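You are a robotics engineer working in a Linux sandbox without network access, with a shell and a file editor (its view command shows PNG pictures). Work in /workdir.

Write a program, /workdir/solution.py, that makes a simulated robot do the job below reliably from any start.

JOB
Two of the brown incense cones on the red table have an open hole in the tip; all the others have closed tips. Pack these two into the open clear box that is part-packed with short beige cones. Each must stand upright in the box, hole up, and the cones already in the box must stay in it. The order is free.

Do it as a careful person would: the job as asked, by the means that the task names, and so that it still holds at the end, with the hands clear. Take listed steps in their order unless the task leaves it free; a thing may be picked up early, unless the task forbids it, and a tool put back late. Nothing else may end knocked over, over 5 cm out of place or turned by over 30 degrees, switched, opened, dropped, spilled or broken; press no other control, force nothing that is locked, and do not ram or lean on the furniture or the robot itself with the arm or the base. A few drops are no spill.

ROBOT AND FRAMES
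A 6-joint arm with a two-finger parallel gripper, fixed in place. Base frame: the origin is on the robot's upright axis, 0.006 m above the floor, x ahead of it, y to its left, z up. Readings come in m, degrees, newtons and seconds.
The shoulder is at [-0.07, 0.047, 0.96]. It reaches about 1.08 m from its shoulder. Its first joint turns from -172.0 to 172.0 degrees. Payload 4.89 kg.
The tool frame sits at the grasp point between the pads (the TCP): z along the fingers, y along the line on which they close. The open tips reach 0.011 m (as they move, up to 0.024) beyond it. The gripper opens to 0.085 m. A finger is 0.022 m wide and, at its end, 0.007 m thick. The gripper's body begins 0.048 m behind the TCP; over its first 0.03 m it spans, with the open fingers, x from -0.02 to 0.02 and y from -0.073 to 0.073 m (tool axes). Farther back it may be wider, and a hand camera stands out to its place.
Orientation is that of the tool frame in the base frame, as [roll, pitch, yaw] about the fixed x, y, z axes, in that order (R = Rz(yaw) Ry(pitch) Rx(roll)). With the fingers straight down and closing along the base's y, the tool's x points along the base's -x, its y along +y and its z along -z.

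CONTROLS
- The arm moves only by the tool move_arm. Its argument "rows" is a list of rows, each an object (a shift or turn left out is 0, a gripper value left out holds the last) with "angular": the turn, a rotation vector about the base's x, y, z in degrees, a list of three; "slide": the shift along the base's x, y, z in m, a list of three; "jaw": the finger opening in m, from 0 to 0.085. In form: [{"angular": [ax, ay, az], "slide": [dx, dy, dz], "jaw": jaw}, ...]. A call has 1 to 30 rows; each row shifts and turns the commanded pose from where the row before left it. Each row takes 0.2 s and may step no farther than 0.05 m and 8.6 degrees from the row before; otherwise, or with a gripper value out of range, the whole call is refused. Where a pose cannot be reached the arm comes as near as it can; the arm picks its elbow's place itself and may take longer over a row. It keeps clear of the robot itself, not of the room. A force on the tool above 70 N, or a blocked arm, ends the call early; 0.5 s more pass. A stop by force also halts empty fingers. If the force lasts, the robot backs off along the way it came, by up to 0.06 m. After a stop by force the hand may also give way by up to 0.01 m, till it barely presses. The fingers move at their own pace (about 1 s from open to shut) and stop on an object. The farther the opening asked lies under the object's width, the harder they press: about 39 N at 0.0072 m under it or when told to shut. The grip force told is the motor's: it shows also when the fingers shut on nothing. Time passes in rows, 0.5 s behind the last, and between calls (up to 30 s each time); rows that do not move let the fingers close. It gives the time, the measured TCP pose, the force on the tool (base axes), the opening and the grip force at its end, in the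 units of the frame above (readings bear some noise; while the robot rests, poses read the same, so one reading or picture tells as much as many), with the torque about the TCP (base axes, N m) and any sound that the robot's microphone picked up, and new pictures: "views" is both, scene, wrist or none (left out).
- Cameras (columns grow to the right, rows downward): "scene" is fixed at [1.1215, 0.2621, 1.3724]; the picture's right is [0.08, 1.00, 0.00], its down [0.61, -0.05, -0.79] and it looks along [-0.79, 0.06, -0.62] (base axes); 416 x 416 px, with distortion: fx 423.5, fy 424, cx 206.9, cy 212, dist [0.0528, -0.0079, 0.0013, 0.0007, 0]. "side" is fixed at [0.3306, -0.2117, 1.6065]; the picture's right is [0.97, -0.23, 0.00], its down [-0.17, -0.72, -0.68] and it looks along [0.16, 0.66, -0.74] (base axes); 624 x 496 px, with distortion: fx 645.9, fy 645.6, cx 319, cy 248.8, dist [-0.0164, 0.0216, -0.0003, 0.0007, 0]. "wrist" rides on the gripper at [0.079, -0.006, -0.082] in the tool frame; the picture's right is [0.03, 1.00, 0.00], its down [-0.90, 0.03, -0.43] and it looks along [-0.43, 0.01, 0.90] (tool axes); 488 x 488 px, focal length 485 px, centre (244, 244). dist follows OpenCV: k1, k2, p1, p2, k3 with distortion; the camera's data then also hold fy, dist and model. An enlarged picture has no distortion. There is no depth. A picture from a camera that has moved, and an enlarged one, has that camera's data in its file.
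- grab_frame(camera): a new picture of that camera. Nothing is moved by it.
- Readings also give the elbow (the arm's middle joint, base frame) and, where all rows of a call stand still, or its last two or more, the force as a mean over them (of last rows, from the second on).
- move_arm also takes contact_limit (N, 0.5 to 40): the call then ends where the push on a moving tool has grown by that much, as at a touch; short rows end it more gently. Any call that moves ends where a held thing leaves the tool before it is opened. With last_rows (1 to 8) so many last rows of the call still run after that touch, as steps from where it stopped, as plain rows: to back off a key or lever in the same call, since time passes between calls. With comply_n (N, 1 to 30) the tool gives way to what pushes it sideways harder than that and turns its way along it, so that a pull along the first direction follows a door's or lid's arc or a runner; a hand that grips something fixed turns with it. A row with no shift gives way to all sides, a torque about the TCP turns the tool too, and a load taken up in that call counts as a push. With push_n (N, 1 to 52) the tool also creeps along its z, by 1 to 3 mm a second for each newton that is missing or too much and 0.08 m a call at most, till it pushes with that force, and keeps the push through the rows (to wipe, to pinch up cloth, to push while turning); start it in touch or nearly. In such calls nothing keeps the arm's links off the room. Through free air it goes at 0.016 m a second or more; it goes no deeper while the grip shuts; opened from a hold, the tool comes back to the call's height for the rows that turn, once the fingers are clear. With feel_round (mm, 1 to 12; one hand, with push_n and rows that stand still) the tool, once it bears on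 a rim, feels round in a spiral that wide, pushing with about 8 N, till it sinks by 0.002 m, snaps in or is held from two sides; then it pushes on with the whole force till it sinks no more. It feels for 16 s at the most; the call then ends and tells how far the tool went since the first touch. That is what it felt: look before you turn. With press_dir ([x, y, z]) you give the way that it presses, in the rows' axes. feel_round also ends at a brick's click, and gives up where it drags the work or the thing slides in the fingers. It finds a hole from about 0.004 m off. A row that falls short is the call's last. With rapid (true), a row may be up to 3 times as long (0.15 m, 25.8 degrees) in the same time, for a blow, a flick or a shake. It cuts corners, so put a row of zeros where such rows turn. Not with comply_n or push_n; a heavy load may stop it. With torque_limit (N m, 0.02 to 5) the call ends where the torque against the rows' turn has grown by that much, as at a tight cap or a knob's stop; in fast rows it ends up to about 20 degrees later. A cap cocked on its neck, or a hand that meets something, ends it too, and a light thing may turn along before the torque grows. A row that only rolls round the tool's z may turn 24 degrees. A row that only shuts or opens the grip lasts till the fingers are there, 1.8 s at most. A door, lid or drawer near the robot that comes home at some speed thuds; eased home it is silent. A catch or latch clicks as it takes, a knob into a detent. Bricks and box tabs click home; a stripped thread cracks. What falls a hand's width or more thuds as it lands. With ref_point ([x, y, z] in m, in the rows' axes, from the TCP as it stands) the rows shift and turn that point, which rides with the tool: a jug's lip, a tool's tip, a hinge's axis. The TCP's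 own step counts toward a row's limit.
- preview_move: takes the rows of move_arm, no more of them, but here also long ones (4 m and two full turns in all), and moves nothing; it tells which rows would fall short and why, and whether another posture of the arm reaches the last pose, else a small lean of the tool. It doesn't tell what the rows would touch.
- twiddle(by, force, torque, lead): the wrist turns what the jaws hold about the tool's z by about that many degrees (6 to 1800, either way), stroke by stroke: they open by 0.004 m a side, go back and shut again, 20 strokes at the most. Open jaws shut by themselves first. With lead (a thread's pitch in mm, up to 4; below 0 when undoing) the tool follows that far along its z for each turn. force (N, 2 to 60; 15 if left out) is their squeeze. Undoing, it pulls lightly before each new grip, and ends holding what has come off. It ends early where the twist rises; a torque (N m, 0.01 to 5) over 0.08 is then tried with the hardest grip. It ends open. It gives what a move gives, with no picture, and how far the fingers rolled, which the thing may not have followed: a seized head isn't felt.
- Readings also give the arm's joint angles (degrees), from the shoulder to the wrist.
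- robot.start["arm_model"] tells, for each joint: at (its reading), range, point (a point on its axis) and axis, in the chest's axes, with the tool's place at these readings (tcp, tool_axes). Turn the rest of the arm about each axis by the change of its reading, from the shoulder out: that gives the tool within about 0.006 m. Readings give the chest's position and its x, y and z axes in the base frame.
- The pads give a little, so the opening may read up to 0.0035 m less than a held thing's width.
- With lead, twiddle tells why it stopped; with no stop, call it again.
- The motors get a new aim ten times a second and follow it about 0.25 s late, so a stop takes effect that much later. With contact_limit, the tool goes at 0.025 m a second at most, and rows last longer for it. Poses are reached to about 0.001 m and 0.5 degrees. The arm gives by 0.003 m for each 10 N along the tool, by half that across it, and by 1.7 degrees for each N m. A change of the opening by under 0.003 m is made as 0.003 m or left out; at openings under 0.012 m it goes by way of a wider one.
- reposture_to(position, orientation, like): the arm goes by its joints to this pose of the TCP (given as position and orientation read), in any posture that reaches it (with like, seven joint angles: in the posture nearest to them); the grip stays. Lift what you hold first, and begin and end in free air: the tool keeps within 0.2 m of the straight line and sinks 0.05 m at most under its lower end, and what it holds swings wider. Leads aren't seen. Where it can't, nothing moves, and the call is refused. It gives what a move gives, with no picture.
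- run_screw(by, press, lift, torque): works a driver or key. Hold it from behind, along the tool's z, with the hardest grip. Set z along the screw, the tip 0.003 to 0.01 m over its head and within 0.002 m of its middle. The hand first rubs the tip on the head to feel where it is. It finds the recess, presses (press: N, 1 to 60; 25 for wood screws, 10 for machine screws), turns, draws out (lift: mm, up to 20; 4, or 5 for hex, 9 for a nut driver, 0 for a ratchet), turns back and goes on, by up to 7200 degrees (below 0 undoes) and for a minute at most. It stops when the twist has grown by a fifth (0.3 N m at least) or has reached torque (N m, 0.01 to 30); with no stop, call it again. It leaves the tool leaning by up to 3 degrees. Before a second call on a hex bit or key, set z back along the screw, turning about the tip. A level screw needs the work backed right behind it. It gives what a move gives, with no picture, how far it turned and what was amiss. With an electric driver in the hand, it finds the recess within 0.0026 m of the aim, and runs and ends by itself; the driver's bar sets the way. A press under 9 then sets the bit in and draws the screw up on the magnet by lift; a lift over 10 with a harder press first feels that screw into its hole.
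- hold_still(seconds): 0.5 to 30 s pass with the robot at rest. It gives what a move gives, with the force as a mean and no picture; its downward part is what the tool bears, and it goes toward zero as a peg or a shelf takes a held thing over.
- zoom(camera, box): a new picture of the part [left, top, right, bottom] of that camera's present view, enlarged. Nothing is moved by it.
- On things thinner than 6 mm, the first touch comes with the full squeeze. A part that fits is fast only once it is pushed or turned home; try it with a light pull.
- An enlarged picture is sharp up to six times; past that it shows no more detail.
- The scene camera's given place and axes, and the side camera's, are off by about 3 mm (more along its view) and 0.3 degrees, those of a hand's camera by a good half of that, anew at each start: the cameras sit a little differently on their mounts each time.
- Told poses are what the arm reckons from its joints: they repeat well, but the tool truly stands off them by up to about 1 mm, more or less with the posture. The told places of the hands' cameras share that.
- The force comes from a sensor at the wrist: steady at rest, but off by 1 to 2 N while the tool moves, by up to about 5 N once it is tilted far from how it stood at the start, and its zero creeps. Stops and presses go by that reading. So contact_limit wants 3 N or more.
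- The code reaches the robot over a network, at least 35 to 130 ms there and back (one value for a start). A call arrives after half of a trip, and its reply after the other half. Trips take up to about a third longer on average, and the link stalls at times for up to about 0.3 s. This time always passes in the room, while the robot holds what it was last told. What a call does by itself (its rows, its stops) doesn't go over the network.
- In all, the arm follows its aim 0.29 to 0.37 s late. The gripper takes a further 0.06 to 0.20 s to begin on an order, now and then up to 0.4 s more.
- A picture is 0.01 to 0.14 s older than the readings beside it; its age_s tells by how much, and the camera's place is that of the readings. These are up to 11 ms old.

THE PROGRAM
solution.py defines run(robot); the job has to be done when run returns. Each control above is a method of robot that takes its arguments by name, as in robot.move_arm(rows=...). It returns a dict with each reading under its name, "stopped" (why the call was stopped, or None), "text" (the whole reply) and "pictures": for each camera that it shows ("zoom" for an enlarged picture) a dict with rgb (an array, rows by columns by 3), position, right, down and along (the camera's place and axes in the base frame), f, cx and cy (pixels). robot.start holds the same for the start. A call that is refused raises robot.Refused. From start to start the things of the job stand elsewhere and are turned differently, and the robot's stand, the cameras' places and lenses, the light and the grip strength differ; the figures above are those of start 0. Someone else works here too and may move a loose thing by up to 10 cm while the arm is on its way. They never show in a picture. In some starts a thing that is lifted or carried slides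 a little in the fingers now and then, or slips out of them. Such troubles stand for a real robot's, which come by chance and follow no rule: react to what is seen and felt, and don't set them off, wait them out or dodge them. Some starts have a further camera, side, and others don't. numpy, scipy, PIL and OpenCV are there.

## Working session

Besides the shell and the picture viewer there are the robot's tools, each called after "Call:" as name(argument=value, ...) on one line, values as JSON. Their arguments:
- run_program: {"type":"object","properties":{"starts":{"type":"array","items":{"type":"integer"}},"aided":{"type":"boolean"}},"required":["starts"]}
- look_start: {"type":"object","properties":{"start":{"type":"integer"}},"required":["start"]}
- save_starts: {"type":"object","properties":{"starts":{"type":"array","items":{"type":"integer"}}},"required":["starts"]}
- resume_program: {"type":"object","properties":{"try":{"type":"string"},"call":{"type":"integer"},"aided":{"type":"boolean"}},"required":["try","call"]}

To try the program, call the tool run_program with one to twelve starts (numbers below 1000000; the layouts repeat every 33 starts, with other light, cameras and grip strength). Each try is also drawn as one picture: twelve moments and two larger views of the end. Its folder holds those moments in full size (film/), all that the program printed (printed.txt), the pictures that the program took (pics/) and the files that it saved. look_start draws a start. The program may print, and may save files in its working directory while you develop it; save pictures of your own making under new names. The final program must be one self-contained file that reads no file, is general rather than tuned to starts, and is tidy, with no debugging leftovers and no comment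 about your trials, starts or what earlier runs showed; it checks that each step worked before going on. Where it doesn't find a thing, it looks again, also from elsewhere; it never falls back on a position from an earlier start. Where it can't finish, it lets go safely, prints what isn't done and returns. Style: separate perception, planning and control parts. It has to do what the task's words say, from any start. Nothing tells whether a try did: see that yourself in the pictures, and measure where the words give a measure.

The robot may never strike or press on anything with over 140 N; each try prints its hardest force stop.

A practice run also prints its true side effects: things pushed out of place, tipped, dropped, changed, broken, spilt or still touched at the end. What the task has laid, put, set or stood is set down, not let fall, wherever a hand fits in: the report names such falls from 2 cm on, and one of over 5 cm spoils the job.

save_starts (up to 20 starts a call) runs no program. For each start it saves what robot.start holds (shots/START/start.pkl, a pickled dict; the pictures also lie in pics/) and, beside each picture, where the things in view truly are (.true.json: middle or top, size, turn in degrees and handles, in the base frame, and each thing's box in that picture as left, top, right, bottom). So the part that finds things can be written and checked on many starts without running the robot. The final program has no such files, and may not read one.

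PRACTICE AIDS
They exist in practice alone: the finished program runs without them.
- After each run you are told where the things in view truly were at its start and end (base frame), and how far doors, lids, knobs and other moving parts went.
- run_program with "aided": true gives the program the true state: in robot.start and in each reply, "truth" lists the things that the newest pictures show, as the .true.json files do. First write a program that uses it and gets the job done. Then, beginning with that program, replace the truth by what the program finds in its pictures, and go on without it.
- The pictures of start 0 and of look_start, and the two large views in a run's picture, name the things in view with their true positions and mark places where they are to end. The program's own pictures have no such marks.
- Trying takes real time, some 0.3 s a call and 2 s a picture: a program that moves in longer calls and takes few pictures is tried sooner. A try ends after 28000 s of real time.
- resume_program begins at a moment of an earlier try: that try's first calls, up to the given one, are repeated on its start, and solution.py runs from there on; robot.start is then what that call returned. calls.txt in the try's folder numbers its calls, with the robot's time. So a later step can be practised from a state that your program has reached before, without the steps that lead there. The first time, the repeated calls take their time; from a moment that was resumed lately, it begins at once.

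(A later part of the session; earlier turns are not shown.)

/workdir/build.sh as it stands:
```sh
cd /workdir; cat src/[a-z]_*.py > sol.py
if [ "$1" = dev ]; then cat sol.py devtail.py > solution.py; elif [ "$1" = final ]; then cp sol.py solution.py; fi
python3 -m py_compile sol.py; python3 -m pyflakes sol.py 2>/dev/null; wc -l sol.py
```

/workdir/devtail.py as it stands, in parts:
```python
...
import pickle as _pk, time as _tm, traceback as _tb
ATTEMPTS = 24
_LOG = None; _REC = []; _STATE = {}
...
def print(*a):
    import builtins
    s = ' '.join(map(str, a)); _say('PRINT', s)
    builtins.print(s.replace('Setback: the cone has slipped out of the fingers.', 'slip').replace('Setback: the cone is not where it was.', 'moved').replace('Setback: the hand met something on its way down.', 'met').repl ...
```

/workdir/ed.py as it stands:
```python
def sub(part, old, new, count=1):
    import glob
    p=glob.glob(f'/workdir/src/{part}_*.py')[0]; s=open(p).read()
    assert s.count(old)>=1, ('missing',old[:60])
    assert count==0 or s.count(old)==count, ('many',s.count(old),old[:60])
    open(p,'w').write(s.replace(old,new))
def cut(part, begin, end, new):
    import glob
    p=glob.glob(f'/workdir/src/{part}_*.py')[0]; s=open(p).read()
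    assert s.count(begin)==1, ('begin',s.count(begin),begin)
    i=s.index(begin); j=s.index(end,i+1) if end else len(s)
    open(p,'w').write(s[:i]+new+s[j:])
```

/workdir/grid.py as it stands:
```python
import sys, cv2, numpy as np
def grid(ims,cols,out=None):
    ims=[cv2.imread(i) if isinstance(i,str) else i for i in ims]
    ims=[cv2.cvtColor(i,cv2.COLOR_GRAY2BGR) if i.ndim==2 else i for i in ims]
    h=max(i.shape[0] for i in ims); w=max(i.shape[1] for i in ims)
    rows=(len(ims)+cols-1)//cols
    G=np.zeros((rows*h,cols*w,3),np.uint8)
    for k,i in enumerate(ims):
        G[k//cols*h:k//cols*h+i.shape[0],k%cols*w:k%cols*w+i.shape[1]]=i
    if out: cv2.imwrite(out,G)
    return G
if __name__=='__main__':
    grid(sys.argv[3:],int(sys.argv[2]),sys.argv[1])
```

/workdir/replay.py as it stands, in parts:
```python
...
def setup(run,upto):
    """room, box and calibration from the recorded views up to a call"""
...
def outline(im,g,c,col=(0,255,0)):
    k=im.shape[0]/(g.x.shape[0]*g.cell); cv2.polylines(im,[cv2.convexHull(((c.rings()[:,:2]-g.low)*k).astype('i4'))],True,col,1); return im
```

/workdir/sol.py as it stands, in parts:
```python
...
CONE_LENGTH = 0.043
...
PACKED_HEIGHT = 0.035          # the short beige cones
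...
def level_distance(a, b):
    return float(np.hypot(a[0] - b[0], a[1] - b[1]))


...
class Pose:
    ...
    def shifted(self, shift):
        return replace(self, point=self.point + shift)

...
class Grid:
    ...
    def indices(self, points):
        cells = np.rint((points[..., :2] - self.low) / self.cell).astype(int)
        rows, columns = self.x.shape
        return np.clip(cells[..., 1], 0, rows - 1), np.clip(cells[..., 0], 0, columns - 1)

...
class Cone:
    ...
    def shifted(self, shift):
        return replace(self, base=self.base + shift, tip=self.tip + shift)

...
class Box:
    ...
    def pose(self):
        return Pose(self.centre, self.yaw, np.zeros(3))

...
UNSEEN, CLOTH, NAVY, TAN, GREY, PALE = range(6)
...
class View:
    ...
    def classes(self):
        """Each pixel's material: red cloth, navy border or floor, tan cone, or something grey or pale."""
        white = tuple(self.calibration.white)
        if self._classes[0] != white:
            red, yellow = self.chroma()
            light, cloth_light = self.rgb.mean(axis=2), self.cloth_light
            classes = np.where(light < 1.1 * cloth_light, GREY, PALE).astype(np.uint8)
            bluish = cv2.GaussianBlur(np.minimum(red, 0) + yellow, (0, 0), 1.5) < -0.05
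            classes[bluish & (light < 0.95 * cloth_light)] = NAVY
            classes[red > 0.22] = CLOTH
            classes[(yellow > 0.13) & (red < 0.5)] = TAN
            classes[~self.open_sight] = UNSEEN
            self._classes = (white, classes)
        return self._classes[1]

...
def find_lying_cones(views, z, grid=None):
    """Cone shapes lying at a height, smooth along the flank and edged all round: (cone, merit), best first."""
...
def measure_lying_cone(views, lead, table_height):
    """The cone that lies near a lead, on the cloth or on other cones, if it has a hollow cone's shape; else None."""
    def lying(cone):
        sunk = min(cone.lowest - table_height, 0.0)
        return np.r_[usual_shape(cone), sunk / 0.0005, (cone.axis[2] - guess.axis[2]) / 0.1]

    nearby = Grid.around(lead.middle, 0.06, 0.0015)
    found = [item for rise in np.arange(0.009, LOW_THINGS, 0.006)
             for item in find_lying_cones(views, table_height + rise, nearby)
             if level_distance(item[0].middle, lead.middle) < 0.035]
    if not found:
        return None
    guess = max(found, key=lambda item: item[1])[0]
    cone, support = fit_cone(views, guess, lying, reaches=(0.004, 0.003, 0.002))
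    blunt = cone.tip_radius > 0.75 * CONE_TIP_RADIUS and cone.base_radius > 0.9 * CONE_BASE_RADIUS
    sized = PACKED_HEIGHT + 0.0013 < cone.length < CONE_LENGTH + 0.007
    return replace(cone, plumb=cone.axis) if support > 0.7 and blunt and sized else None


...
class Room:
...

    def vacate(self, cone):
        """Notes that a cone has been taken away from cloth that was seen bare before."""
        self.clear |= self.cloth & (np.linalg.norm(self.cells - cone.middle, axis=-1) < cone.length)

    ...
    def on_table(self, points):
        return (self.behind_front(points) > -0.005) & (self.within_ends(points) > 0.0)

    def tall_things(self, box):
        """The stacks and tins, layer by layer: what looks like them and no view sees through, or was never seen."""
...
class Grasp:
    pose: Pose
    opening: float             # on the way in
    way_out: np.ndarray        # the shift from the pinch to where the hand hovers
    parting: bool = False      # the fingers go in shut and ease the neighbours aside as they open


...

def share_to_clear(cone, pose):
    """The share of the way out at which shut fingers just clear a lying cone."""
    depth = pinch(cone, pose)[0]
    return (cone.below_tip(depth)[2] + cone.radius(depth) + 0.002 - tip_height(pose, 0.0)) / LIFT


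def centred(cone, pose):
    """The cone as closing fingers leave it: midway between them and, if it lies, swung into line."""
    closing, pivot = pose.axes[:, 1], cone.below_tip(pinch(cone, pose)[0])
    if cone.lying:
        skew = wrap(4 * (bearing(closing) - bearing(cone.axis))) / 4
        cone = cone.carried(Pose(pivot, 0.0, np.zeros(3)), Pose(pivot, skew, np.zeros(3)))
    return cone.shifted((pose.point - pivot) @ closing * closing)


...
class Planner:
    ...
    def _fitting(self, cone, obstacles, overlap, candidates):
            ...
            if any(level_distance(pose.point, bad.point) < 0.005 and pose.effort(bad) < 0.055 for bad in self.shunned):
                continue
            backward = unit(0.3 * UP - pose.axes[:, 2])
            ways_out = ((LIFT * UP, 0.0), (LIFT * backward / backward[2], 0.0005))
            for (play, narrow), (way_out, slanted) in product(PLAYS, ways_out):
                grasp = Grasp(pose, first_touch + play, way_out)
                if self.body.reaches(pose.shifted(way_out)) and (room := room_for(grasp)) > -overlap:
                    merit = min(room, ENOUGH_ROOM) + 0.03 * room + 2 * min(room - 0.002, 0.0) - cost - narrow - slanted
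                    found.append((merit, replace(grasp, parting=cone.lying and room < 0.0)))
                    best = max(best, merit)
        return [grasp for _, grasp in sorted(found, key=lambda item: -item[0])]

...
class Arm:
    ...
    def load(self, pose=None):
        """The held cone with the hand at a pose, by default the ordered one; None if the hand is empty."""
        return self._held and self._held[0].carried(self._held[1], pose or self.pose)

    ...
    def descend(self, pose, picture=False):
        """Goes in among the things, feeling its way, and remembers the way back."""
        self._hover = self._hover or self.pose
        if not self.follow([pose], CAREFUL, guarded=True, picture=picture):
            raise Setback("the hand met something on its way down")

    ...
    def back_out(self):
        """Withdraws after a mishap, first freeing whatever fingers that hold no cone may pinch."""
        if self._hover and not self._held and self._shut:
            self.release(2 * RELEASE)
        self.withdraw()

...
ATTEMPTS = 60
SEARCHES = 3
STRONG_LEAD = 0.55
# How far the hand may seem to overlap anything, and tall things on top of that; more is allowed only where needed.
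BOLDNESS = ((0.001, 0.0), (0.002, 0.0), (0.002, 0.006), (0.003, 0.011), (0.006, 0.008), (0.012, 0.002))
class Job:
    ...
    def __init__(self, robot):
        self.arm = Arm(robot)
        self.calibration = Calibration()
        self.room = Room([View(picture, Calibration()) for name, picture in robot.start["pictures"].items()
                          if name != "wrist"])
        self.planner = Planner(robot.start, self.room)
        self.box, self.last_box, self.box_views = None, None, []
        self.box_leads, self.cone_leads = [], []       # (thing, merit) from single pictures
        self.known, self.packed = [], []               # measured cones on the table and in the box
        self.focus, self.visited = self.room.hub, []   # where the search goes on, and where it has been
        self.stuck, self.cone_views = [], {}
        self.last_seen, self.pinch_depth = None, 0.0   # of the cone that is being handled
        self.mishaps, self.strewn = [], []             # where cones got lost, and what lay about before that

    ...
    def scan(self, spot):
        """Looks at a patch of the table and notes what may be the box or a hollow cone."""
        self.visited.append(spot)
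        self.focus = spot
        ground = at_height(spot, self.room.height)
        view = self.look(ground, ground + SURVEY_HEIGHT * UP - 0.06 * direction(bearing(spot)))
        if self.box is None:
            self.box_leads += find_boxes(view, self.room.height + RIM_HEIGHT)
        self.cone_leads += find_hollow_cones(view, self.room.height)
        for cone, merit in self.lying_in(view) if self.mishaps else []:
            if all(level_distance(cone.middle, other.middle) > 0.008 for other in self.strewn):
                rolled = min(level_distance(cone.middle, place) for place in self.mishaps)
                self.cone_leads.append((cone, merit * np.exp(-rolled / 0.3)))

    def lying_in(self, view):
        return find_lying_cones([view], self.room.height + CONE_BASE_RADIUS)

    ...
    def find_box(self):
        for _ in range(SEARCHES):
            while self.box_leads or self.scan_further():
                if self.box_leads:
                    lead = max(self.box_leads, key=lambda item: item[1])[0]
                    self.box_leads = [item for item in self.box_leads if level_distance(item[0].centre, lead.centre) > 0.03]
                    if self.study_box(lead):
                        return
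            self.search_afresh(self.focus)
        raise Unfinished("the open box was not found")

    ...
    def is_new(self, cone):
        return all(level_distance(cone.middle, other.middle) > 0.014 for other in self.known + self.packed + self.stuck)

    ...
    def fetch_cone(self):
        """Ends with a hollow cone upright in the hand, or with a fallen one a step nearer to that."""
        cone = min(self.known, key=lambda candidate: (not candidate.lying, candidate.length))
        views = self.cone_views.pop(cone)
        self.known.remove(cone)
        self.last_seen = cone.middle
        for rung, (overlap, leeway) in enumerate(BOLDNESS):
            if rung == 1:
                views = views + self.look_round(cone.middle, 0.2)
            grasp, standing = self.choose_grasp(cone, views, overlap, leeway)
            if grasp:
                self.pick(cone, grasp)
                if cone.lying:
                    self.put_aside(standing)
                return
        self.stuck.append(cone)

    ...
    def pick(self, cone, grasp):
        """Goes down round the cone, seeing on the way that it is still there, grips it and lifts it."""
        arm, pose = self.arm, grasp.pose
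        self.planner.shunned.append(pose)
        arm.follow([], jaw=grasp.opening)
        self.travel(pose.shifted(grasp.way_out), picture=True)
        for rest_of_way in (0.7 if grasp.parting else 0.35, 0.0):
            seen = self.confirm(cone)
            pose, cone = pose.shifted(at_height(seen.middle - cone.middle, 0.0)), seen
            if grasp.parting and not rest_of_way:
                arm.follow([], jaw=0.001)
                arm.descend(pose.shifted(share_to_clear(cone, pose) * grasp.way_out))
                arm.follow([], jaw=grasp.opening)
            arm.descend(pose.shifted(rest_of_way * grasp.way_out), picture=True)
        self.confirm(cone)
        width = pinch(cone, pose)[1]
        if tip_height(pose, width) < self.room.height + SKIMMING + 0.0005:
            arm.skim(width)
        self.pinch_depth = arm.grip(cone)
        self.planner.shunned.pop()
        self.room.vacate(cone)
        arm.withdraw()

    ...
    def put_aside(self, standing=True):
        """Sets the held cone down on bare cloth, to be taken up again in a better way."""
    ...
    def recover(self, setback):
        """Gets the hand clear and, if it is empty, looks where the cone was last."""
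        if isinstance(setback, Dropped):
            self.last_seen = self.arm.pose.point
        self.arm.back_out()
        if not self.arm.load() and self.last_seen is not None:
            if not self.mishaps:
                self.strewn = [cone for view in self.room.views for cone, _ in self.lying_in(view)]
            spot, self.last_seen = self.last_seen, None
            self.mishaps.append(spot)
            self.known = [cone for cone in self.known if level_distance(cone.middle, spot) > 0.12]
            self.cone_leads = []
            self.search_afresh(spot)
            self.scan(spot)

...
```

```bash
cd /workdir && cat > e1.py <<'EOF'
from ed import *
sub('c','''    parting: bool = False      # the fingers go in shut and ease the neighbours aside as they open
''','')
sub('c','replace(grasp, parting=cone.lying and room < 0.0)','grasp')
cut('c','def share_to_clear(','def centred(','')
sub('e','(0.7 if grasp.parting else 0.35, 0.0)','(0.35, 0.0)')
cut('e','            if grasp.parting and not','            arm.descend(pose.shifted(rest_of_way','')
sub('b','classes[(yellow > 0.13) & (red < 0.5)] = TAN','classes[(yellow > 0.13) & (red > -0.25) & (red < 0.5)] = TAN')
sub('b','''    sized = PACKED_HEIGHT + 0.0013 < cone.length < CONE_LENGTH + 0.007
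''','''    sized = PACKED_HEIGHT + 0.002 < cone.length < CONE_LENGTH + 0.007
''')
sub('b','''    def vacate(self, cone):''','''    def was_bare(self, cone):
        """Whether the place where a cone lies has been seen empty."""
        under = self.grid.indices(np.linspace(cone.base, cone.tip, 9)[2:-2])
        return (self.cloth | self.navy | self.cloth_from_afar)[under].mean() > 0.5

    def vacate(self, cone):''')
cut('e','        for cone, merit in self.lying_in(view) if self.mishaps','    def lying_in(','''        for cone, merit in self.lying_in(view) if self.mishaps else []:
            rolled = min(level_distance(cone.middle, place) for place in self.mishaps)
            if self.room.on_table(cone.middle) and rolled < (0.4 if self.room.was_bare(cone) else 0.13):
                self.cone_leads.append((cone, merit * np.exp(-rolled / 0.35)))

''')
sub('e','''        return all(level_distance(cone.middle, other.middle) > 0.014 for other in self.known + self.packed + self.stuck)''','''        others = self.known + self.packed + self.stuck + (self.strewn if cone.lying else [])
        return all(level_distance(cone.middle, other.middle) > 0.014 for other in others)''')
sub('e','''                self.strewn = [cone for view in self.room.views for cone, _ in self.lying_in(view)]
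''','''                self.strewn = [cone for view in self.room.views for cone, _ in self.lying_in(view)
                               if not self.room.was_bare(cone) and level_distance(cone.middle, self.taken_from) > 0.04]
''')
sub('e','''        self.last_seen = cone.middle
        for rung, (overlap, leeway) in enumerate(BOLDNESS):''','''        self.last_seen = self.taken_from = cone.middle
        failures = sum(level_distance(pose.point, cone.middle) < 0.05 for pose in self.planner.shunned)
        for rung, (overlap, leeway) in enumerate(BOLDNESS if failures < GRASP_TRIES else ()):''')
sub('e','''        self.last_seen, self.pinch_depth = None, 0.0   # of the cone that is being handled
''','''        self.last_seen, self.taken_from, self.pinch_depth = None, None, 0.0     # of the cone that is being handled
''')
sub('e','SEARCHES = 3\n','SEARCHES = 3\nGRASP_TRIES = 10\n')
EOF
python3 e1.py; sh build.sh dev; cat > t7.py <<'EOF'
from replay import *
import sys
ims=[]
for run,n in (('019_start29',33),('019_start3',33),('018_start20',33)):
    st,rec,V,box,room,P=setup(run,n)
    L=[(c,m) for v in room.views for c,m in S.find_lying_cones([v],room.height+S.CONE_BASE_RADIUS)]
    im=np.dstack([room.navy*200,room.cloth_from_afar*90,room.cloth*200]).astype('u1'); im[room.tall_things(box)[3]]=120
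    im=cv2.resize(im,None,fx=1.3,fy=1.3,interpolation=0)
    for c,m in L: outline(im,room.grid,c,(255,255,0) if room.was_bare(c) else (0,255,0))
    ims.append(cv2.resize(im,(440,440)))
cv2.imwrite('my/g.png',np.hstack(ims))
EOF
python3 t7.py
```

```text
1931 sol.py
```

View /workdir/my/g.png

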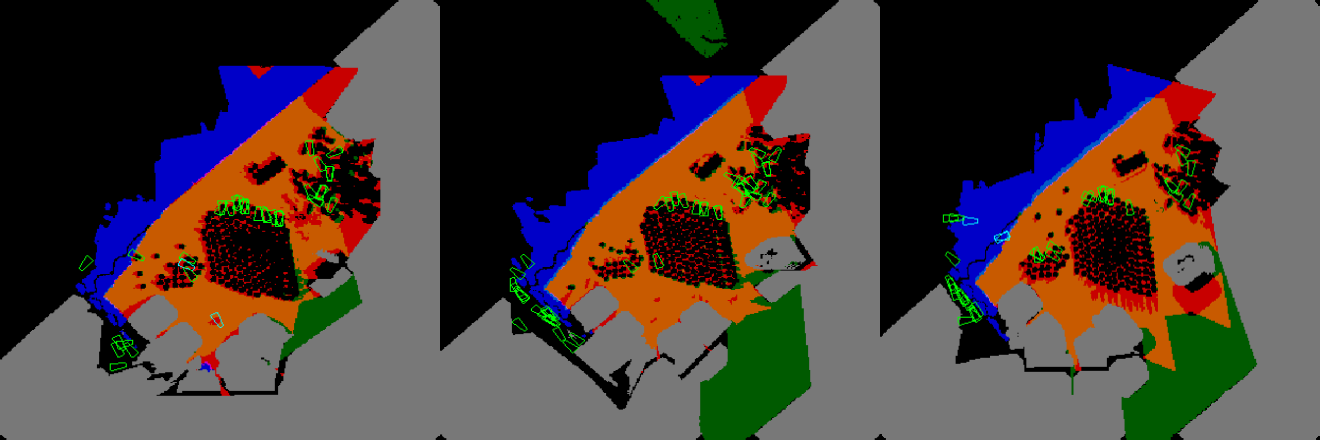

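```bash
cd /workdir && cat > e1.py <<'EOF'
from ed import *
sub('e','''        others = self.known + self.packed + self.stuck + (self.strewn if cone.lying else [])
        return all(level_distance(cone.middle, other.middle) > 0.014 for other in others)''','''        lay_there = any(level_distance(cone.base, old.base) + level_distance(cone.tip, old.tip) < 0.016 for old in self.strewn)
        others = self.known + self.packed + self.stuck
        return not lay_there and all(level_distance(cone.middle, other.middle) > 0.014 for other in others)''')
sub('e',' and level_distance(cone.middle, self.taken_from) > 0.04]',']')
sub('e','self.last_seen = self.taken_from = cone.middle','self.last_seen = cone.middle')
sub('e','self.last_seen, self.taken_from, self.pinch_depth = None, None, 0.0     #','self.last_seen, self.pinch_depth = None, 0.0   #')
sub('e','''        self.arm.back_out()
        if self.arm.load():
            self.put_aside(not self.arm.load().lying)
''','''        for _ in range(SEARCHES):
            try:
                self.arm.back_out()
                if self.arm.load():
                    self.put_aside(not self.arm.load().lying)
                return
            except Setback as trouble:
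                print(f"Setback: {trouble}.")
''')
EOF
python3 e1.py; sed -i 's/^ATTEMPTS = 24/ATTEMPTS = 40/' devtail.py; sh build.sh dev
```

```text
1937 sol.py
```

Call:
run_program(starts=[24,27,28,30,31,1,2,4,5,9,12,18], aided=true)

```text
start 24: the program ran to its end; ended at 174 s after 63 calls; force stops 0; side effects: none; picture: runs/029_start24/film.png
truly, at the start (base frame, m): dark hollow-tipped incense cone middle [0.458, 0.496, 0.776], turned -44.0 degrees; open box top [0.694, 0.265, 0.758], turned -56.0 degrees; dark hollow-tipped incense cone middle [0.36, 0.671, 0.779], turned -23.0 degrees; pale slim incense cone middle [0.439, 0.58, 0.775], turned -52.0 degrees; pale slim incense cone middle [0.413, 0.623, 0.774], turned -48.0 degrees; pale slim incense cone middle [0.395, 0.644, 0.777], turned -48.0 degrees; pale slim incense cone middle [0.437, 0.611, 0.775], turned -48.0 degrees; pale slim incense cone middle [0.465, 0.587, 0.775], turned -48.0 degrees; mottled tan incense cone middle [0.529, 0.395, 0.772], turned -92.0 degrees; pale slim incense cone middle [0.492, 0.562, 0.776], turned -25.0 degrees; mottled tan incense cone middle [0.524, 0.496, 0.772], turned -48.0 degrees; pale slim incense cone middle [0.433, 0.632, 0.774], turned -48.0 degrees; mottled tan incense cone middle [0.541, 0.437, 0.772], turned -48.0 degrees; pale slim incense cone middle [0.417, 0.646, 0.774], turned -48.0 degrees; mottled tan incense cone middle [0.539, 0.479, 0.778], turned -48.0 degrees; pale slim incense cone middle [0.454, 0.629, 0.774], turned -48.0 degrees
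truly, at the end (base frame, m): dark hollow-tipped incense cone middle [0.688, 0.226, 0.778], turned -48.0 degrees; open box top [0.694, 0.265, 0.758], turned -57.0 degrees; dark hollow-tipped incense cone middle [0.672, 0.25, 0.781], turned -90.0 degrees; short incense cone middle [0.689, 0.298, 0.779], turned -55.0 degrees; short incense cone middle [0.691, 0.314, 0.775], turned -56.0 degrees; short incense cone middle [0.7, 0.281, 0.773], turned -57.0 degrees; short incense cone middle [0.704, 0.296, 0.775], turned -56.0 degrees; short incense cone middle [0.672, 0.302, 0.773], turned -56.0 degrees; short incense cone middle [0.712, 0.263, 0.775], turned -57.0 degrees; short incense cone middle [0.683, 0.283, 0.772], turned -55.0 degrees; part-packed cone box middle [0.694, 0.265, 0.779], turned -57.0 degrees; short incense cone middle [0.717, 0.279, 0.773], turned -56.0 degrees; short incense cone middle [0.654, 0.289, 0.773], turned -57.0 degrees; short incense cone middle [0.663, 0.271, 0.775], turned -57.0 degrees; short incense cone middle [0.696, 0.266, 0.774], turned -56.0 degrees; short incense cone middle [0.724, 0.247, 0.775], turned -56.0 degrees
moved DONE

start 27: the program ran to its end; ended at 137 s after 53 calls; force stops 0; side effects: none; picture: runs/029_start27/film.png
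truly, at the start (base frame, m): dark hollow-tipped incense cone middle [0.342, 0.524, 0.777], turned 56.0 degrees; open box top [0.641, 0.33, 0.759], turned -50.0 degrees; dark hollow-tipped incense cone middle [0.529, 0.744, 0.78], turned -101.0 degrees; pale slim incense cone middle [0.324, 0.667, 0.778], turned -45.0 degrees; pale slim incense cone middle [0.339, 0.59, 0.776], turned -13.0 degrees; pale slim incense cone middle [0.344, 0.647, 0.775], turned -45.0 degrees; pale slim incense cone middle [0.346, 0.67, 0.775], turned -45.0 degrees; pale slim incense cone middle [0.343, 0.692, 0.775], turned -45.0 degrees; clear box lid middle [0.328, 0.8, 0.81], turned -44.0 degrees; clear box lid middle [0.329, 0.8, 0.806], turned -44.0 degrees; pale slim incense cone middle [0.363, 0.657, 0.775], turned -45.0 degrees; pale slim incense cone middle [0.368, 0.636, 0.776], turned -45.0 degrees; clear box lid middle [0.329, 0.8, 0.802], turned -44.0 degrees; clear box lid middle [0.328, 0.8, 0.798], turned -43.0 degrees; pale slim incense cone middle [0.364, 0.683, 0.775], turned -45.0 degrees; clear box lid middle [0.329, 0.8, 0.794], turned -44.0 degrees
truly, at the end (base frame, m): dark hollow-tipped incense cone middle [0.643, 0.287, 0.779], turned 24.0 degrees; open box top [0.641, 0.328, 0.759], turned -50.0 degrees; dark hollow-tipped incense cone middle [0.623, 0.311, 0.782], turned 63.0 degrees; short incense cone middle [0.609, 0.33, 0.776], turned -50.0 degrees; short incense cone middle [0.632, 0.36, 0.778], turned -48.0 degrees; short incense cone middle [0.598, 0.347, 0.774], turned -50.0 degrees; part-packed cone box middle [0.641, 0.328, 0.78], turned -50.0 degrees; short incense cone middle [0.645, 0.345, 0.774], turned -50.0 degrees; short incense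 cone middle [0.659, 0.328, 0.776], turned -50.0 degrees; short incense cone middle [0.627, 0.344, 0.773], turned -48.0 degrees; short incense cone middle [0.614, 0.362, 0.774], turned -50.0 degrees; short incense cone middle [0.642, 0.328, 0.775], turned -48.0 degrees; short incense cone middle [0.672, 0.313, 0.776], turned -50.0 degrees; short incense cone middle [0.656, 0.311, 0.777], turned -50.0 degrees; short incense cone middle [0.648, 0.36, 0.776], turned -50.0 degrees; short incense cone middle [0.633, 0.376, 0.776], turned -49.0 degrees
DONE

start 28: the program ran to its end; ended at 193 s after 67 calls; force stops 0; side effects: none; picture: runs/029_start28/film.png
truly, at the start (base frame, m): dark hollow-tipped incense cone middle [0.351, 0.543, 0.77], turned -74.0 degrees; open box top [0.659, 0.234, 0.752], turned -63.0 degrees; dark hollow-tipped incense cone middle [0.505, 0.749, 0.773], turned -24.0 degrees; pale slim incense cone middle [0.34, 0.611, 0.768], turned -88.0 degrees; pale slim incense cone middle [0.439, 0.559, 0.769], turned -49.0 degrees; pale slim incense cone middle [0.389, 0.612, 0.768], turned -49.0 degrees; pale slim incense cone middle [0.413, 0.599, 0.769], turned -49.0 degrees; pale slim incense cone middle [0.467, 0.546, 0.77], turned -38.0 degrees; mottled tan incense cone middle [0.497, 0.483, 0.766], turned -49.0 degrees; pale slim incense cone middle [0.434, 0.596, 0.769], turned -49.0 degrees; pale slim incense cone middle [0.409, 0.62, 0.768], turned -49.0 degrees; mottled tan incense cone middle [0.512, 0.465, 0.772], turned -49.0 degrees; mottled tan incense cone middle [0.504, 0.444, 0.766], turned -49.0 degrees; pale slim incense cone middle [0.361, 0.642, 0.771], turned -35.0 degrees; pale slim incense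 cone middle [0.459, 0.592, 0.772], turned -49.0 degrees; pale slim incense cone middle [0.43, 0.617, 0.768], turned -49.0 degrees
truly, at the end (base frame, m): dark hollow-tipped incense cone middle [0.659, 0.195, 0.772], turned 76.0 degrees; open box top [0.659, 0.234, 0.752], turned -63.0 degrees; dark hollow-tipped incense cone middle [0.639, 0.222, 0.775], turned -99.0 degrees; short incense cone middle [0.657, 0.267, 0.773], turned -64.0 degrees; short incense cone middle [0.661, 0.282, 0.769], turned -62.0 degrees; short incense cone middle [0.667, 0.249, 0.767], turned -63.0 degrees; short incense cone middle [0.673, 0.263, 0.769], turned -63.0 degrees; short incense cone middle [0.677, 0.23, 0.769], turned -62.0 degrees; short incense cone middle [0.641, 0.273, 0.767], turned -63.0 degrees; short incense cone middle [0.683, 0.245, 0.767], turned -63.0 degrees; short incense cone middle [0.649, 0.253, 0.766], turned -60.0 degrees; part-packed cone box middle [0.659, 0.234, 0.773], turned -63.0 degrees; short incense cone middle [0.687, 0.213, 0.769], turned -64.0 degrees; short incense cone middle [0.661, 0.235, 0.768], turned -60.0 degrees; short incense cone middle [0.622, 0.262, 0.767], turned -63.0 degrees; short incense cone middle [0.629, 0.242, 0.769], turned -63.0 degrees
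DONE

start 30: the program ran to its end; ended at 276 s after 112 calls; force stops 0; side effects: none; picture: runs/029_start30/film.png
truly, at the start (base frame, m): dark hollow-tipped incense cone middle [0.59, 0.732, 0.785], turned 15.0 degrees; open box top [0.652, 0.306, 0.767], turned -43.0 degrees; dark hollow-tipped incense cone middle [0.322, 0.552, 0.788], turned -117.0 degrees; pale slim incense cone middle [0.327, 0.611, 0.783], turned -48.0 degrees; pale slim incense cone middle [0.35, 0.656, 0.785], turned -47.0 degrees; pale slim incense cone middle [0.372, 0.659, 0.783], turned -47.0 degrees; pale slim incense cone middle [0.369, 0.68, 0.783], turned -47.0 degrees; pale slim incense cone middle [0.395, 0.57, 0.783], turned -31.0 degrees; pale slim incense cone middle [0.393, 0.624, 0.783], turned -47.0 degrees; pale slim incense cone middle [0.388, 0.645, 0.783], turned -47.0 degrees; clear box lid middle [0.359, 0.789, 0.817], turned -46.0 degrees; clear box lid middle [0.359, 0.789, 0.813], turned -46.0 degrees; clear box lid middle [0.359, 0.788, 0.809], turned -46.0 degrees; pale slim incense cone middle [0.39, 0.671, 0.783], turned -47.0 degrees; clear box lid middle [0.358, 0.789, 0.805], turned -45.0 degrees; pale slim incense cone middle [0.387, 0.693, 0.783], turned -47.0 degrees
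truly, at the end (base frame, m): dark hollow-tipped incense cone middle [0.658, 0.269, 0.787], turned -22.0 degrees; open box top [0.652, 0.306, 0.767], turned -43.0 degrees; dark hollow-tipped incense cone middle [0.636, 0.283, 0.79], turned -59.0 degrees; short incense cone middle [0.639, 0.337, 0.787], turned -41.0 degrees; short incense cone middle [0.637, 0.352, 0.784], turned -42.0 degrees; short incense cone middle [0.653, 0.323, 0.781], turned -43.0 degrees; short incense cone middle [0.654, 0.338, 0.783], turned -43.0 degrees; short incense cone middle [0.669, 0.308, 0.783], turned -43.0 degrees; mottled tan incense cone middle [0.641, 0.438, 0.786], turned -47.0 degrees; short incense cone middle [0.621, 0.336, 0.781], turned -43.0 degrees; short incense cone middle [0.67, 0.325, 0.781], turned -43.0 degrees; mottled tan incense cone middle [0.661, 0.443, 0.786], turned -47.0 degrees; short incense cone middle [0.636, 0.32, 0.78], turned -41.0 degrees; part-packed cone box middle [0.652, 0.306, 0.787], turned -43.0 degrees; mottled tan incense cone middle [0.62, 0.429, 0.781], turned -47.0 degrees; mottled tan incense cone middle [0.682, 0.448, 0.786], turned -47.0 degrees
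moved slip slip slid DONE

start 31: the program ran to its end; ended at 403 s after 153 calls; force stops 0; side effects: none; picture: runs/029_start31/film.png
truly, at the start (base frame, m): dark hollow-tipped incense cone middle [0.569, 0.744, 0.778], turned -90.0 degrees; open box top [0.662, 0.213, 0.76], turned -53.0 degrees; dark hollow-tipped incense cone middle [0.306, 0.572, 0.781], turned -86.0 degrees; short incense cone middle [0.63, 0.216, 0.776], turned -53.0 degrees; short incense cone middle [0.62, 0.234, 0.774], turned -53.0 degrees; short incense cone middle [0.655, 0.246, 0.781], turned -52.0 degrees; short incense cone middle [0.637, 0.248, 0.774], turned -53.0 degrees; part-packed cone box middle [0.662, 0.213, 0.78], turned -53.0 degrees; short incense cone middle [0.649, 0.23, 0.774], turned -52.0 degrees; short incense cone middle [0.667, 0.229, 0.774], turned -53.0 degrees; short incense cone middle [0.68, 0.212, 0.776], turned -53.0 degrees; short incense cone middle [0.663, 0.213, 0.775], turned -53.0 degrees; short incense cone middle [0.656, 0.261, 0.777], turned -53.0 degrees; short incense cone middle [0.676, 0.195, 0.777], turned -54.0 degrees; short incense cone middle [0.692, 0.196, 0.776], turned -53.0 degrees; short incense cone middle [0.67, 0.244, 0.776], turned -53.0 degrees
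truly, at the end (base frame, m): dark hollow-tipped incense cone middle [0.659, 0.171, 0.78], turned 50.0 degrees; open box top [0.662, 0.213, 0.76], turned -53.0 degrees; dark hollow-tipped incense cone middle [0.645, 0.199, 0.783], turned 23.0 degrees; short incense cone middle [0.655, 0.245, 0.78], turned -52.0 degrees; short incense cone middle [0.656, 0.261, 0.777], turned -53.0 degrees; short incense cone middle [0.667, 0.229, 0.774], turned -53.0 degrees; short incense cone middle [0.637, 0.248, 0.774], turned -53.0 degrees; short incense cone middle [0.67, 0.244, 0.776], turned -53.0 degrees; short incense cone middle [0.68, 0.212, 0.776], turned -53.0 degrees; short incense cone middle [0.649, 0.23, 0.774], turned -52.0 degrees; part-packed cone box middle [0.662, 0.213, 0.78], turned -53.0 degrees; short incense cone middle [0.62, 0.234, 0.774], turned -53.0 degrees; short incense cone middle [0.63, 0.216, 0.776], turned -53.0 degrees; short incense cone middle [0.683, 0.228, 0.774], turned -53.0 degrees; short incense cone middle [0.663, 0.213, 0.775], turned -53.0 degrees; short incense cone middle [0.692, 0.196, 0.776], turned -53.0 degrees
slip Setback: the fingers did not close on the cone. Setback: the fingers did not close on the cone. Setback: the fingers did not close on the cone. slip DONE

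start 1: the program ran to its end; ended at 236 s after 83 calls; force stops 0; side effects: none; picture: runs/029_start1/film.png
truly, at the start (base frame, m): dark hollow-tipped incense cone middle [0.619, 0.682, 0.782], turned 87.0 degrees; open box top [0.656, 0.197, 0.764], turned -40.0 degrees; dark hollow-tipped incense cone middle [0.268, 0.7, 0.785], turned 83.0 degrees; short incense cone middle [0.61, 0.208, 0.778], turned -40.0 degrees; short incense cone middle [0.642, 0.227, 0.785], turned -39.0 degrees; short incense cone middle [0.625, 0.193, 0.78], turned -40.0 degrees; short incense cone middle [0.624, 0.226, 0.778], turned -40.0 degrees; short incense cone middle [0.64, 0.211, 0.777], turned -39.0 degrees; short incense cone middle [0.639, 0.242, 0.781], turned -39.0 degrees; short incense cone middle [0.657, 0.214, 0.778], turned -40.0 degrees; part-packed cone box middle [0.656, 0.197, 0.784], turned -40.0 degrees; short incense cone middle [0.657, 0.229, 0.78], turned -40.0 degrees; short incense cone middle [0.657, 0.198, 0.779], turned -39.0 degrees; short incense cone middle [0.674, 0.2, 0.78], turned -40.0 degrees; short incense cone middle [0.674, 0.183, 0.781], turned -40.0 degrees; short incense cone middle [0.673, 0.216, 0.778], turned -40.0 degrees
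truly, at the end (base frame, m): dark hollow-tipped incense cone middle [0.665, 0.158, 0.784], turned 100.0 degrees; open box top [0.656, 0.197, 0.764], turned -40.0 degrees; dark hollow-tipped incense cone middle [0.639, 0.176, 0.787], turned 48.0 degrees; short incense cone middle [0.642, 0.227, 0.784], turned -39.0 degrees; short incense cone middle [0.639, 0.242, 0.781], turned -39.0 degrees; short incense cone middle [0.657, 0.214, 0.778], turned -40.0 degrees; short incense cone middle [0.657, 0.229, 0.78], turned -40.0 degrees; short incense cone middle [0.674, 0.2, 0.78], turned -40.0 degrees; short incense cone middle [0.624, 0.226, 0.778], turned -40.0 degrees; short incense cone middle [0.673, 0.216, 0.778], turned -40.0 degrees; short incense cone middle [0.64, 0.211, 0.777], turned -39.0 degrees; part-packed cone box middle [0.656, 0.197, 0.784], turned -40.0 degrees; short incense cone middle [0.689, 0.187, 0.78], turned -40.0 degrees; short incense cone middle [0.657, 0.198, 0.779], turned -39.0 degrees; short incense cone middle [0.69, 0.203, 0.777], turned -40.0 degrees; short incense cone middle [0.61, 0.208, 0.778], turned -40.0 degrees
moved DONE

start 2: the program ran to its end; ended at 130 s after 52 calls; force stops 0; side effects: none; picture: runs/029_start2/film.png
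truly, at the start (base frame, m): dark hollow-tipped incense cone middle [0.595, 0.695, 0.78], turned 39.0 degrees; open box top [0.67, 0.182, 0.762], turned -51.0 degrees; dark hollow-tipped incense cone middle [0.377, 0.489, 0.783], turned 118.0 degrees; mottled tan incense cone middle [0.539, 0.365, 0.776], turned -51.0 degrees; mottled tan incense cone middle [0.531, 0.386, 0.776], turned -51.0 degrees; mottled tan incense cone middle [0.571, 0.341, 0.781], turned -51.0 degrees; mottled tan incense cone middle [0.56, 0.362, 0.776], turned -51.0 degrees; mottled tan incense cone middle [0.539, 0.407, 0.781], turned -51.0 degrees; mottled tan incense cone middle [0.554, 0.39, 0.776], turned -51.0 degrees; mottled tan incense cone middle [0.583, 0.361, 0.781], turned -51.0 degrees; mottled tan incense cone middle [0.525, 0.426, 0.776], turned -51.0 degrees; mottled tan incense cone middle [0.573, 0.38, 0.776], turned -51.0 degrees; mottled tan incense cone middle [0.596, 0.342, 0.778], turned -51.0 degrees; mottled tan incense cone middle [0.561, 0.411, 0.776], turned -51.0 degrees; mottled tan incense cone middle [0.61, 0.323, 0.778], turned -51.0 degrees; mottled tan incense cone middle [0.548, 0.429, 0.776], turned -51.0 degrees
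truly, at the end (base frame, m): dark hollow-tipped incense cone middle [0.67, 0.145, 0.782], turned -12.0 degrees; open box top [0.67, 0.182, 0.762], turned -51.0 degrees; dark hollow-tipped incense cone middle [0.65, 0.166, 0.785], turned 89.0 degrees; short incense cone middle [0.662, 0.214, 0.782], turned -50.0 degrees; short incense cone middle [0.688, 0.181, 0.778], turned -51.0 degrees; short incense cone middle [0.674, 0.198, 0.776], turned -51.0 degrees; short incense cone middle [0.677, 0.213, 0.778], turned -51.0 degrees; short incense cone middle [0.701, 0.166, 0.778], turned -51.0 degrees; short incense cone middle [0.663, 0.23, 0.779], turned -50.0 degrees; short incense cone middle [0.691, 0.198, 0.776], turned -51.0 degrees; part-packed cone box middle [0.67, 0.182, 0.782], turned -51.0 degrees; short incense cone middle [0.704, 0.181, 0.775], turned -51.0 degrees; short incense cone middle [0.657, 0.198, 0.776], turned -50.0 degrees; short incense cone middle [0.671, 0.182, 0.777], turned -51.0 degrees; short incense cone middle [0.644, 0.216, 0.776], turned -51.0 degrees; short incense cone middle [0.685, 0.165, 0.779], turned -51.0 degrees
DONE

start 4: the program ran to its end; ended at 141 s after 54 calls; force stops 0; side effects: none; picture: runs/029_start4/film.png
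truly, at the start (base frame, m): dark hollow-tipped incense cone middle [0.303, 0.705, 0.781], turned -96.0 degrees; open box top [0.663, 0.306, 0.763], turned -47.0 degrees; dark hollow-tipped incense cone middle [0.441, 0.563, 0.784], turned 26.0 degrees; mottled tan incense cone middle [0.466, 0.482, 0.777], turned -73.0 degrees; short incense cone middle [0.62, 0.323, 0.777], turned -47.0 degrees; mottled tan incense cone middle [0.546, 0.46, 0.782], turned -46.0 degrees; mottled tan incense cone middle [0.512, 0.481, 0.777], turned -46.0 degrees; short incense cone middle [0.632, 0.306, 0.779], turned -47.0 degrees; mottled tan incense cone middle [0.534, 0.479, 0.777], turned -46.0 degrees; short incense cone middle [0.635, 0.338, 0.777], turned -47.0 degrees; mottled tan incense cone middle [0.587, 0.445, 0.779], turned -46.0 degrees; short incense cone middle [0.653, 0.338, 0.784], turned -47.0 degrees; mottled tan incense cone middle [0.571, 0.463, 0.779], turned -46.0 degrees; mottled tan incense cone middle [0.484, 0.516, 0.782], turned -20.0 degrees; mottled tan incense cone middle [0.557, 0.481, 0.782], turned -46.0 degrees; short incense cone middle [0.649, 0.322, 0.776], turned -46.0 degrees
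truly, at the end (base frame, m): dark hollow-tipped incense cone middle [0.667, 0.264, 0.783], turned 29.0 degrees; open box top [0.663, 0.306, 0.763], turned -47.0 degrees; dark hollow-tipped incense cone middle [0.644, 0.286, 0.786], turned 16.0 degrees; short incense cone middle [0.653, 0.338, 0.783], turned -46.0 degrees; short incense cone middle [0.666, 0.322, 0.777], turned -47.0 degrees; short incense cone middle [0.681, 0.307, 0.779], turned -47.0 degrees; short incense cone middle [0.669, 0.338, 0.779], turned -47.0 degrees; short incense cone middle [0.653, 0.353, 0.78], turned -47.0 degrees; short incense cone middle [0.683, 0.323, 0.777], turned -47.0 degrees; short incense cone middle [0.695, 0.292, 0.779], turned -47.0 degrees; part-packed cone box middle [0.663, 0.306, 0.783], turned -47.0 degrees; short incense cone middle [0.635, 0.338, 0.777], turned -47.0 degrees; short incense cone middle [0.649, 0.321, 0.776], turned -46.0 degrees; short incense cone middle [0.697, 0.307, 0.776], turned -47.0 degrees; short incense cone middle [0.665, 0.306, 0.778], turned -47.0 degrees; short incense cone middle [0.679, 0.29, 0.78], turned -48.0 degrees
DONE

start 5: the program ran to its end; ended at 195 s after 67 calls; force stops 0; side effects: none; picture: runs/029_start5/film.png
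truly, at the start (base frame, m): dark hollow-tipped incense cone middle [0.547, 0.756, 0.777], turned -60.0 degrees; open box top [0.684, 0.277, 0.759], turned -52.0 degrees; dark hollow-tipped incense cone middle [0.328, 0.552, 0.78], turned -37.0 degrees; pale slim incense cone middle [0.419, 0.54, 0.776], turned -83.0 degrees; pale slim incense cone middle [0.35, 0.603, 0.775], turned 14.0 degrees; pale slim incense cone middle [0.445, 0.577, 0.777], turned -11.0 degrees; pale slim incense cone middle [0.398, 0.615, 0.776], turned -43.0 degrees; mottled tan incense cone middle [0.495, 0.51, 0.773], turned -43.0 degrees; mottled tan incense cone middle [0.507, 0.472, 0.773], turned -43.0 degrees; mottled tan incense cone middle [0.512, 0.494, 0.779], turned -43.0 degrees; pale slim incense cone middle [0.352, 0.644, 0.778], turned -43.0 degrees; mottled tan incense cone middle [0.518, 0.452, 0.773], turned -43.0 degrees; pale slim incense cone middle [0.419, 0.615, 0.776], turned -43.0 degrees; pale slim incense cone middle [0.33, 0.653, 0.775], turned -58.0 degrees; pale slim incense cone middle [0.392, 0.636, 0.775], turned -43.0 degrees; mottled tan incense cone middle [0.501, 0.532, 0.773], turned -43.0 degrees
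truly, at the end (base frame, m): dark hollow-tipped incense cone middle [0.684, 0.238, 0.779], turned 81.0 degrees; open box top [0.684, 0.277, 0.759], turned -52.0 degrees; dark hollow-tipped incense cone middle [0.662, 0.26, 0.782], turned 128.0 degrees; short incense cone middle [0.676, 0.31, 0.78], turned -51.0 degrees; short incense cone middle [0.652, 0.28, 0.776], turned -52.0 degrees; short incense cone middle [0.642, 0.298, 0.774], turned -52.0 degrees; part-packed cone box middle [0.684, 0.277, 0.78], turned -52.0 degrees; short incense cone middle [0.688, 0.293, 0.774], turned -52.0 degrees; short incense cone middle [0.701, 0.276, 0.776], turned -52.0 degrees; short incense cone middle [0.671, 0.294, 0.773], turned -51.0 degrees; short incense cone middle [0.658, 0.312, 0.774], turned -52.0 degrees; short incense cone middle [0.685, 0.277, 0.775], turned -51.0 degrees; short incense cone middle [0.698, 0.26, 0.777], turned -52.0 degrees; short incense cone middle [0.714, 0.26, 0.776], turned -52.0 degrees; short incense cone middle [0.692, 0.308, 0.776], turned -52.0 degrees; short incense cone middle [0.677, 0.325, 0.776], turned -51.0 degrees
moved DONE

start 9: the program ran to its end; ended at 338 s after 131 calls; force stops 0; side effects: none; picture: runs/029_start9/film.png
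truly, at the start (base frame, m): dark hollow-tipped incense cone middle [0.292, 0.595, 0.78], turned 93.0 degrees; open box top [0.701, 0.341, 0.762], turned -35.0 degrees; dark hollow-tipped incense cone middle [0.393, 0.571, 0.783], turned 62.0 degrees; pale slim incense cone middle [0.352, 0.602, 0.778], turned -69.0 degrees; mottled tan incense cone middle [0.508, 0.505, 0.776], turned -39.0 degrees; pale slim incense cone middle [0.355, 0.627, 0.778], turned -50.0 degrees; mottled tan incense cone middle [0.52, 0.487, 0.776], turned -39.0 degrees; mottled tan incense cone middle [0.494, 0.543, 0.776], turned -39.0 degrees; mottled tan incense cone middle [0.511, 0.528, 0.782], turned -39.0 degrees; pale slim incense cone middle [0.421, 0.623, 0.779], turned -39.0 degrees; mottled tan incense cone middle [0.542, 0.488, 0.777], turned -39.0 degrees; pale slim incense cone middle [0.446, 0.609, 0.78], turned -51.0 degrees; mottled tan incense cone middle [0.53, 0.514, 0.776], turned -39.0 degrees; mottled tan incense cone middle [0.499, 0.566, 0.776], turned -39.0 degrees; mottled tan incense cone middle [0.557, 0.47, 0.782], turned -39.0 degrees; pale slim incense cone middle [0.391, 0.642, 0.779], turned -39.0 degrees
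truly, at the end (base frame, m): dark hollow-tipped incense cone middle [0.713, 0.304, 0.782], turned 87.0 degrees; open box top [0.701, 0.341, 0.762], turned -35.0 degrees; dark hollow-tipped incense cone middle [0.69, 0.321, 0.785], turned -103.0 degrees; short incense cone middle [0.684, 0.37, 0.783], turned -34.0 degrees; short incense cone middle [0.67, 0.335, 0.779], turned -35.0 degrees; short incense cone middle [0.718, 0.346, 0.779], turned -35.0 degrees; part-packed cone box middle [0.701, 0.341, 0.783], turned -35.0 degrees; short incense cone middle [0.7, 0.358, 0.777], turned -35.0 degrees; short incense cone middle [0.654, 0.349, 0.777], turned -35.0 degrees; short incense cone middle [0.735, 0.334, 0.779], turned -35.0 degrees; short incense cone middle [0.684, 0.354, 0.776], turned -34.0 degrees; short incense cone middle [0.702, 0.342, 0.778], turned -35.0 degrees; short incense cone middle [0.719, 0.329, 0.78], turned -35.0 degrees; short incense cone middle [0.667, 0.367, 0.777], turned -35.0 degrees; short incense cone middle [0.737, 0.317, 0.779], turned -35.0 degrees; short incense cone middle [0.699, 0.374, 0.779], turned -35.0 degrees
moved slip slip slip DONE

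start 12: the program ran to its end; ended at 136 s after 55 calls; force stops 0; side effects: none; picture: runs/029_start12/film.png
truly, at the start (base frame, m): dark hollow-tipped incense cone middle [0.283, 0.625, 0.785], turned -71.0 degrees; open box top [0.665, 0.221, 0.767], turned -35.0 degrees; dark hollow-tipped incense cone middle [0.425, 0.48, 0.788], turned 26.0 degrees; short incense cone middle [0.634, 0.215, 0.784], turned -35.0 degrees; short incense cone middle [0.701, 0.197, 0.784], turned -35.0 degrees; short incense cone middle [0.684, 0.209, 0.784], turned -36.0 degrees; part-packed cone box middle [0.665, 0.221, 0.787], turned -35.0 degrees; short incense cone middle [0.699, 0.214, 0.784], turned -35.0 degrees; short incense cone middle [0.619, 0.229, 0.781], turned -35.0 degrees; short incense cone middle [0.666, 0.222, 0.782], turned -35.0 degrees; short incense cone middle [0.682, 0.226, 0.784], turned -35.0 degrees; short incense cone middle [0.801, 0.13, 0.773], turned -175.0 degrees; short incense cone middle [0.79, 0.148, 0.773], turned -173.0 degrees; short incense cone middle [0.648, 0.234, 0.781], turned -34.0 degrees; short incense cone middle [0.665, 0.238, 0.781], turned -35.0 degrees; short incense cone middle [0.714, 0.215, 0.784], turned -35.0 degrees
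truly, at the end (base frame, m): dark hollow-tipped incense cone middle [0.674, 0.185, 0.787], turned -75.0 degrees; open box top [0.665, 0.221, 0.767], turned -35.0 degrees; dark hollow-tipped incense cone middle [0.651, 0.199, 0.79], turned 33.0 degrees; short incense cone middle [0.648, 0.25, 0.788], turned -34.0 degrees; short incense cone middle [0.665, 0.238, 0.781], turned -35.0 degrees; short incense cone middle [0.682, 0.226, 0.784], turned -35.0 degrees; short incense cone middle [0.645, 0.265, 0.784], turned -35.0 degrees; short incense cone middle [0.664, 0.253, 0.783], turned -35.0 degrees; short incense cone middle [0.681, 0.242, 0.781], turned -35.0 degrees; short incense cone middle [0.699, 0.214, 0.784], turned -35.0 degrees; part-packed cone box middle [0.665, 0.221, 0.787], turned -35.0 degrees; short incense cone middle [0.631, 0.247, 0.782], turned -35.0 degrees; short incense cone middle [0.648, 0.234, 0.781], turned -34.0 degrees; short incense cone middle [0.666, 0.222, 0.782], turned -35.0 degrees; short incense cone middle [0.698, 0.23, 0.781], turned -35.0 degrees; short incense cone middle [0.684, 0.209, 0.784], turned -36.0 degrees
DONE

start 18: the program ran to its end; ended at 475 s after 191 calls; force stops 0; side effects: none; picture: runs/029_start18/film.png
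truly, at the start (base frame, m): dark hollow-tipped incense cone middle [0.282, 0.522, 0.772], turned 48.0 degrees; open box top [0.62, 0.273, 0.754], turned -48.0 degrees; dark hollow-tipped incense cone middle [0.25, 0.671, 0.775], turned -44.0 degrees; short incense cone middle [0.588, 0.274, 0.771], turned -48.0 degrees; part-packed cone box middle [0.62, 0.273, 0.775], turned -48.0 degrees; short incense cone middle [0.638, 0.274, 0.771], turned -48.0 degrees; short incense cone middle [0.635, 0.257, 0.771], turned -48.0 degrees; short incense cone middle [0.652, 0.259, 0.771], turned -48.0 degrees; short incense cone middle [0.65, 0.242, 0.771], turned -48.0 degrees; short incense cone middle [0.577, 0.291, 0.768], turned -48.0 degrees; short incense cone middle [0.61, 0.305, 0.775], turned -47.0 degrees; short incense cone middle [0.621, 0.274, 0.769], turned -47.0 degrees; short incense cone middle [0.623, 0.29, 0.768], turned -48.0 degrees; short incense cone middle [0.606, 0.289, 0.768], turned -47.0 degrees; short incense cone middle [0.592, 0.306, 0.769], turned -48.0 degrees; short incense cone middle [0.666, 0.257, 0.771], turned -48.0 degrees
truly, at the end (base frame, m): dark hollow-tipped incense cone middle [0.622, 0.234, 0.774], turned 81.0 degrees; open box top [0.62, 0.273, 0.754], turned -48.0 degrees; dark hollow-tipped incense cone middle [0.603, 0.257, 0.777], turned 35.0 degrees; short incense cone middle [0.61, 0.305, 0.775], turned -47.0 degrees; short incense cone middle [0.638, 0.274, 0.771], turned -48.0 degrees; short incense cone middle [0.588, 0.274, 0.771], turned -49.0 degrees; part-packed cone box middle [0.62, 0.273, 0.775], turned -48.0 degrees; short incense cone middle [0.623, 0.29, 0.768], turned -48.0 degrees; short incense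 cone middle [0.652, 0.259, 0.771], turned -48.0 degrees; short incense cone middle [0.635, 0.257, 0.771], turned -48.0 degrees; short incense cone middle [0.621, 0.274, 0.769], turned -47.0 degrees; short incense cone middle [0.606, 0.289, 0.768], turned -47.0 degrees; short incense cone middle [0.577, 0.291, 0.768], turned -48.0 degrees; short incense cone middle [0.65, 0.242, 0.771], turned -48.0 degrees; short incense cone middle [0.592, 0.306, 0.769], turned -48.0 degrees; short incense cone middle [0.626, 0.305, 0.77], turned -48.0 degrees
slip slip slip DONE
```

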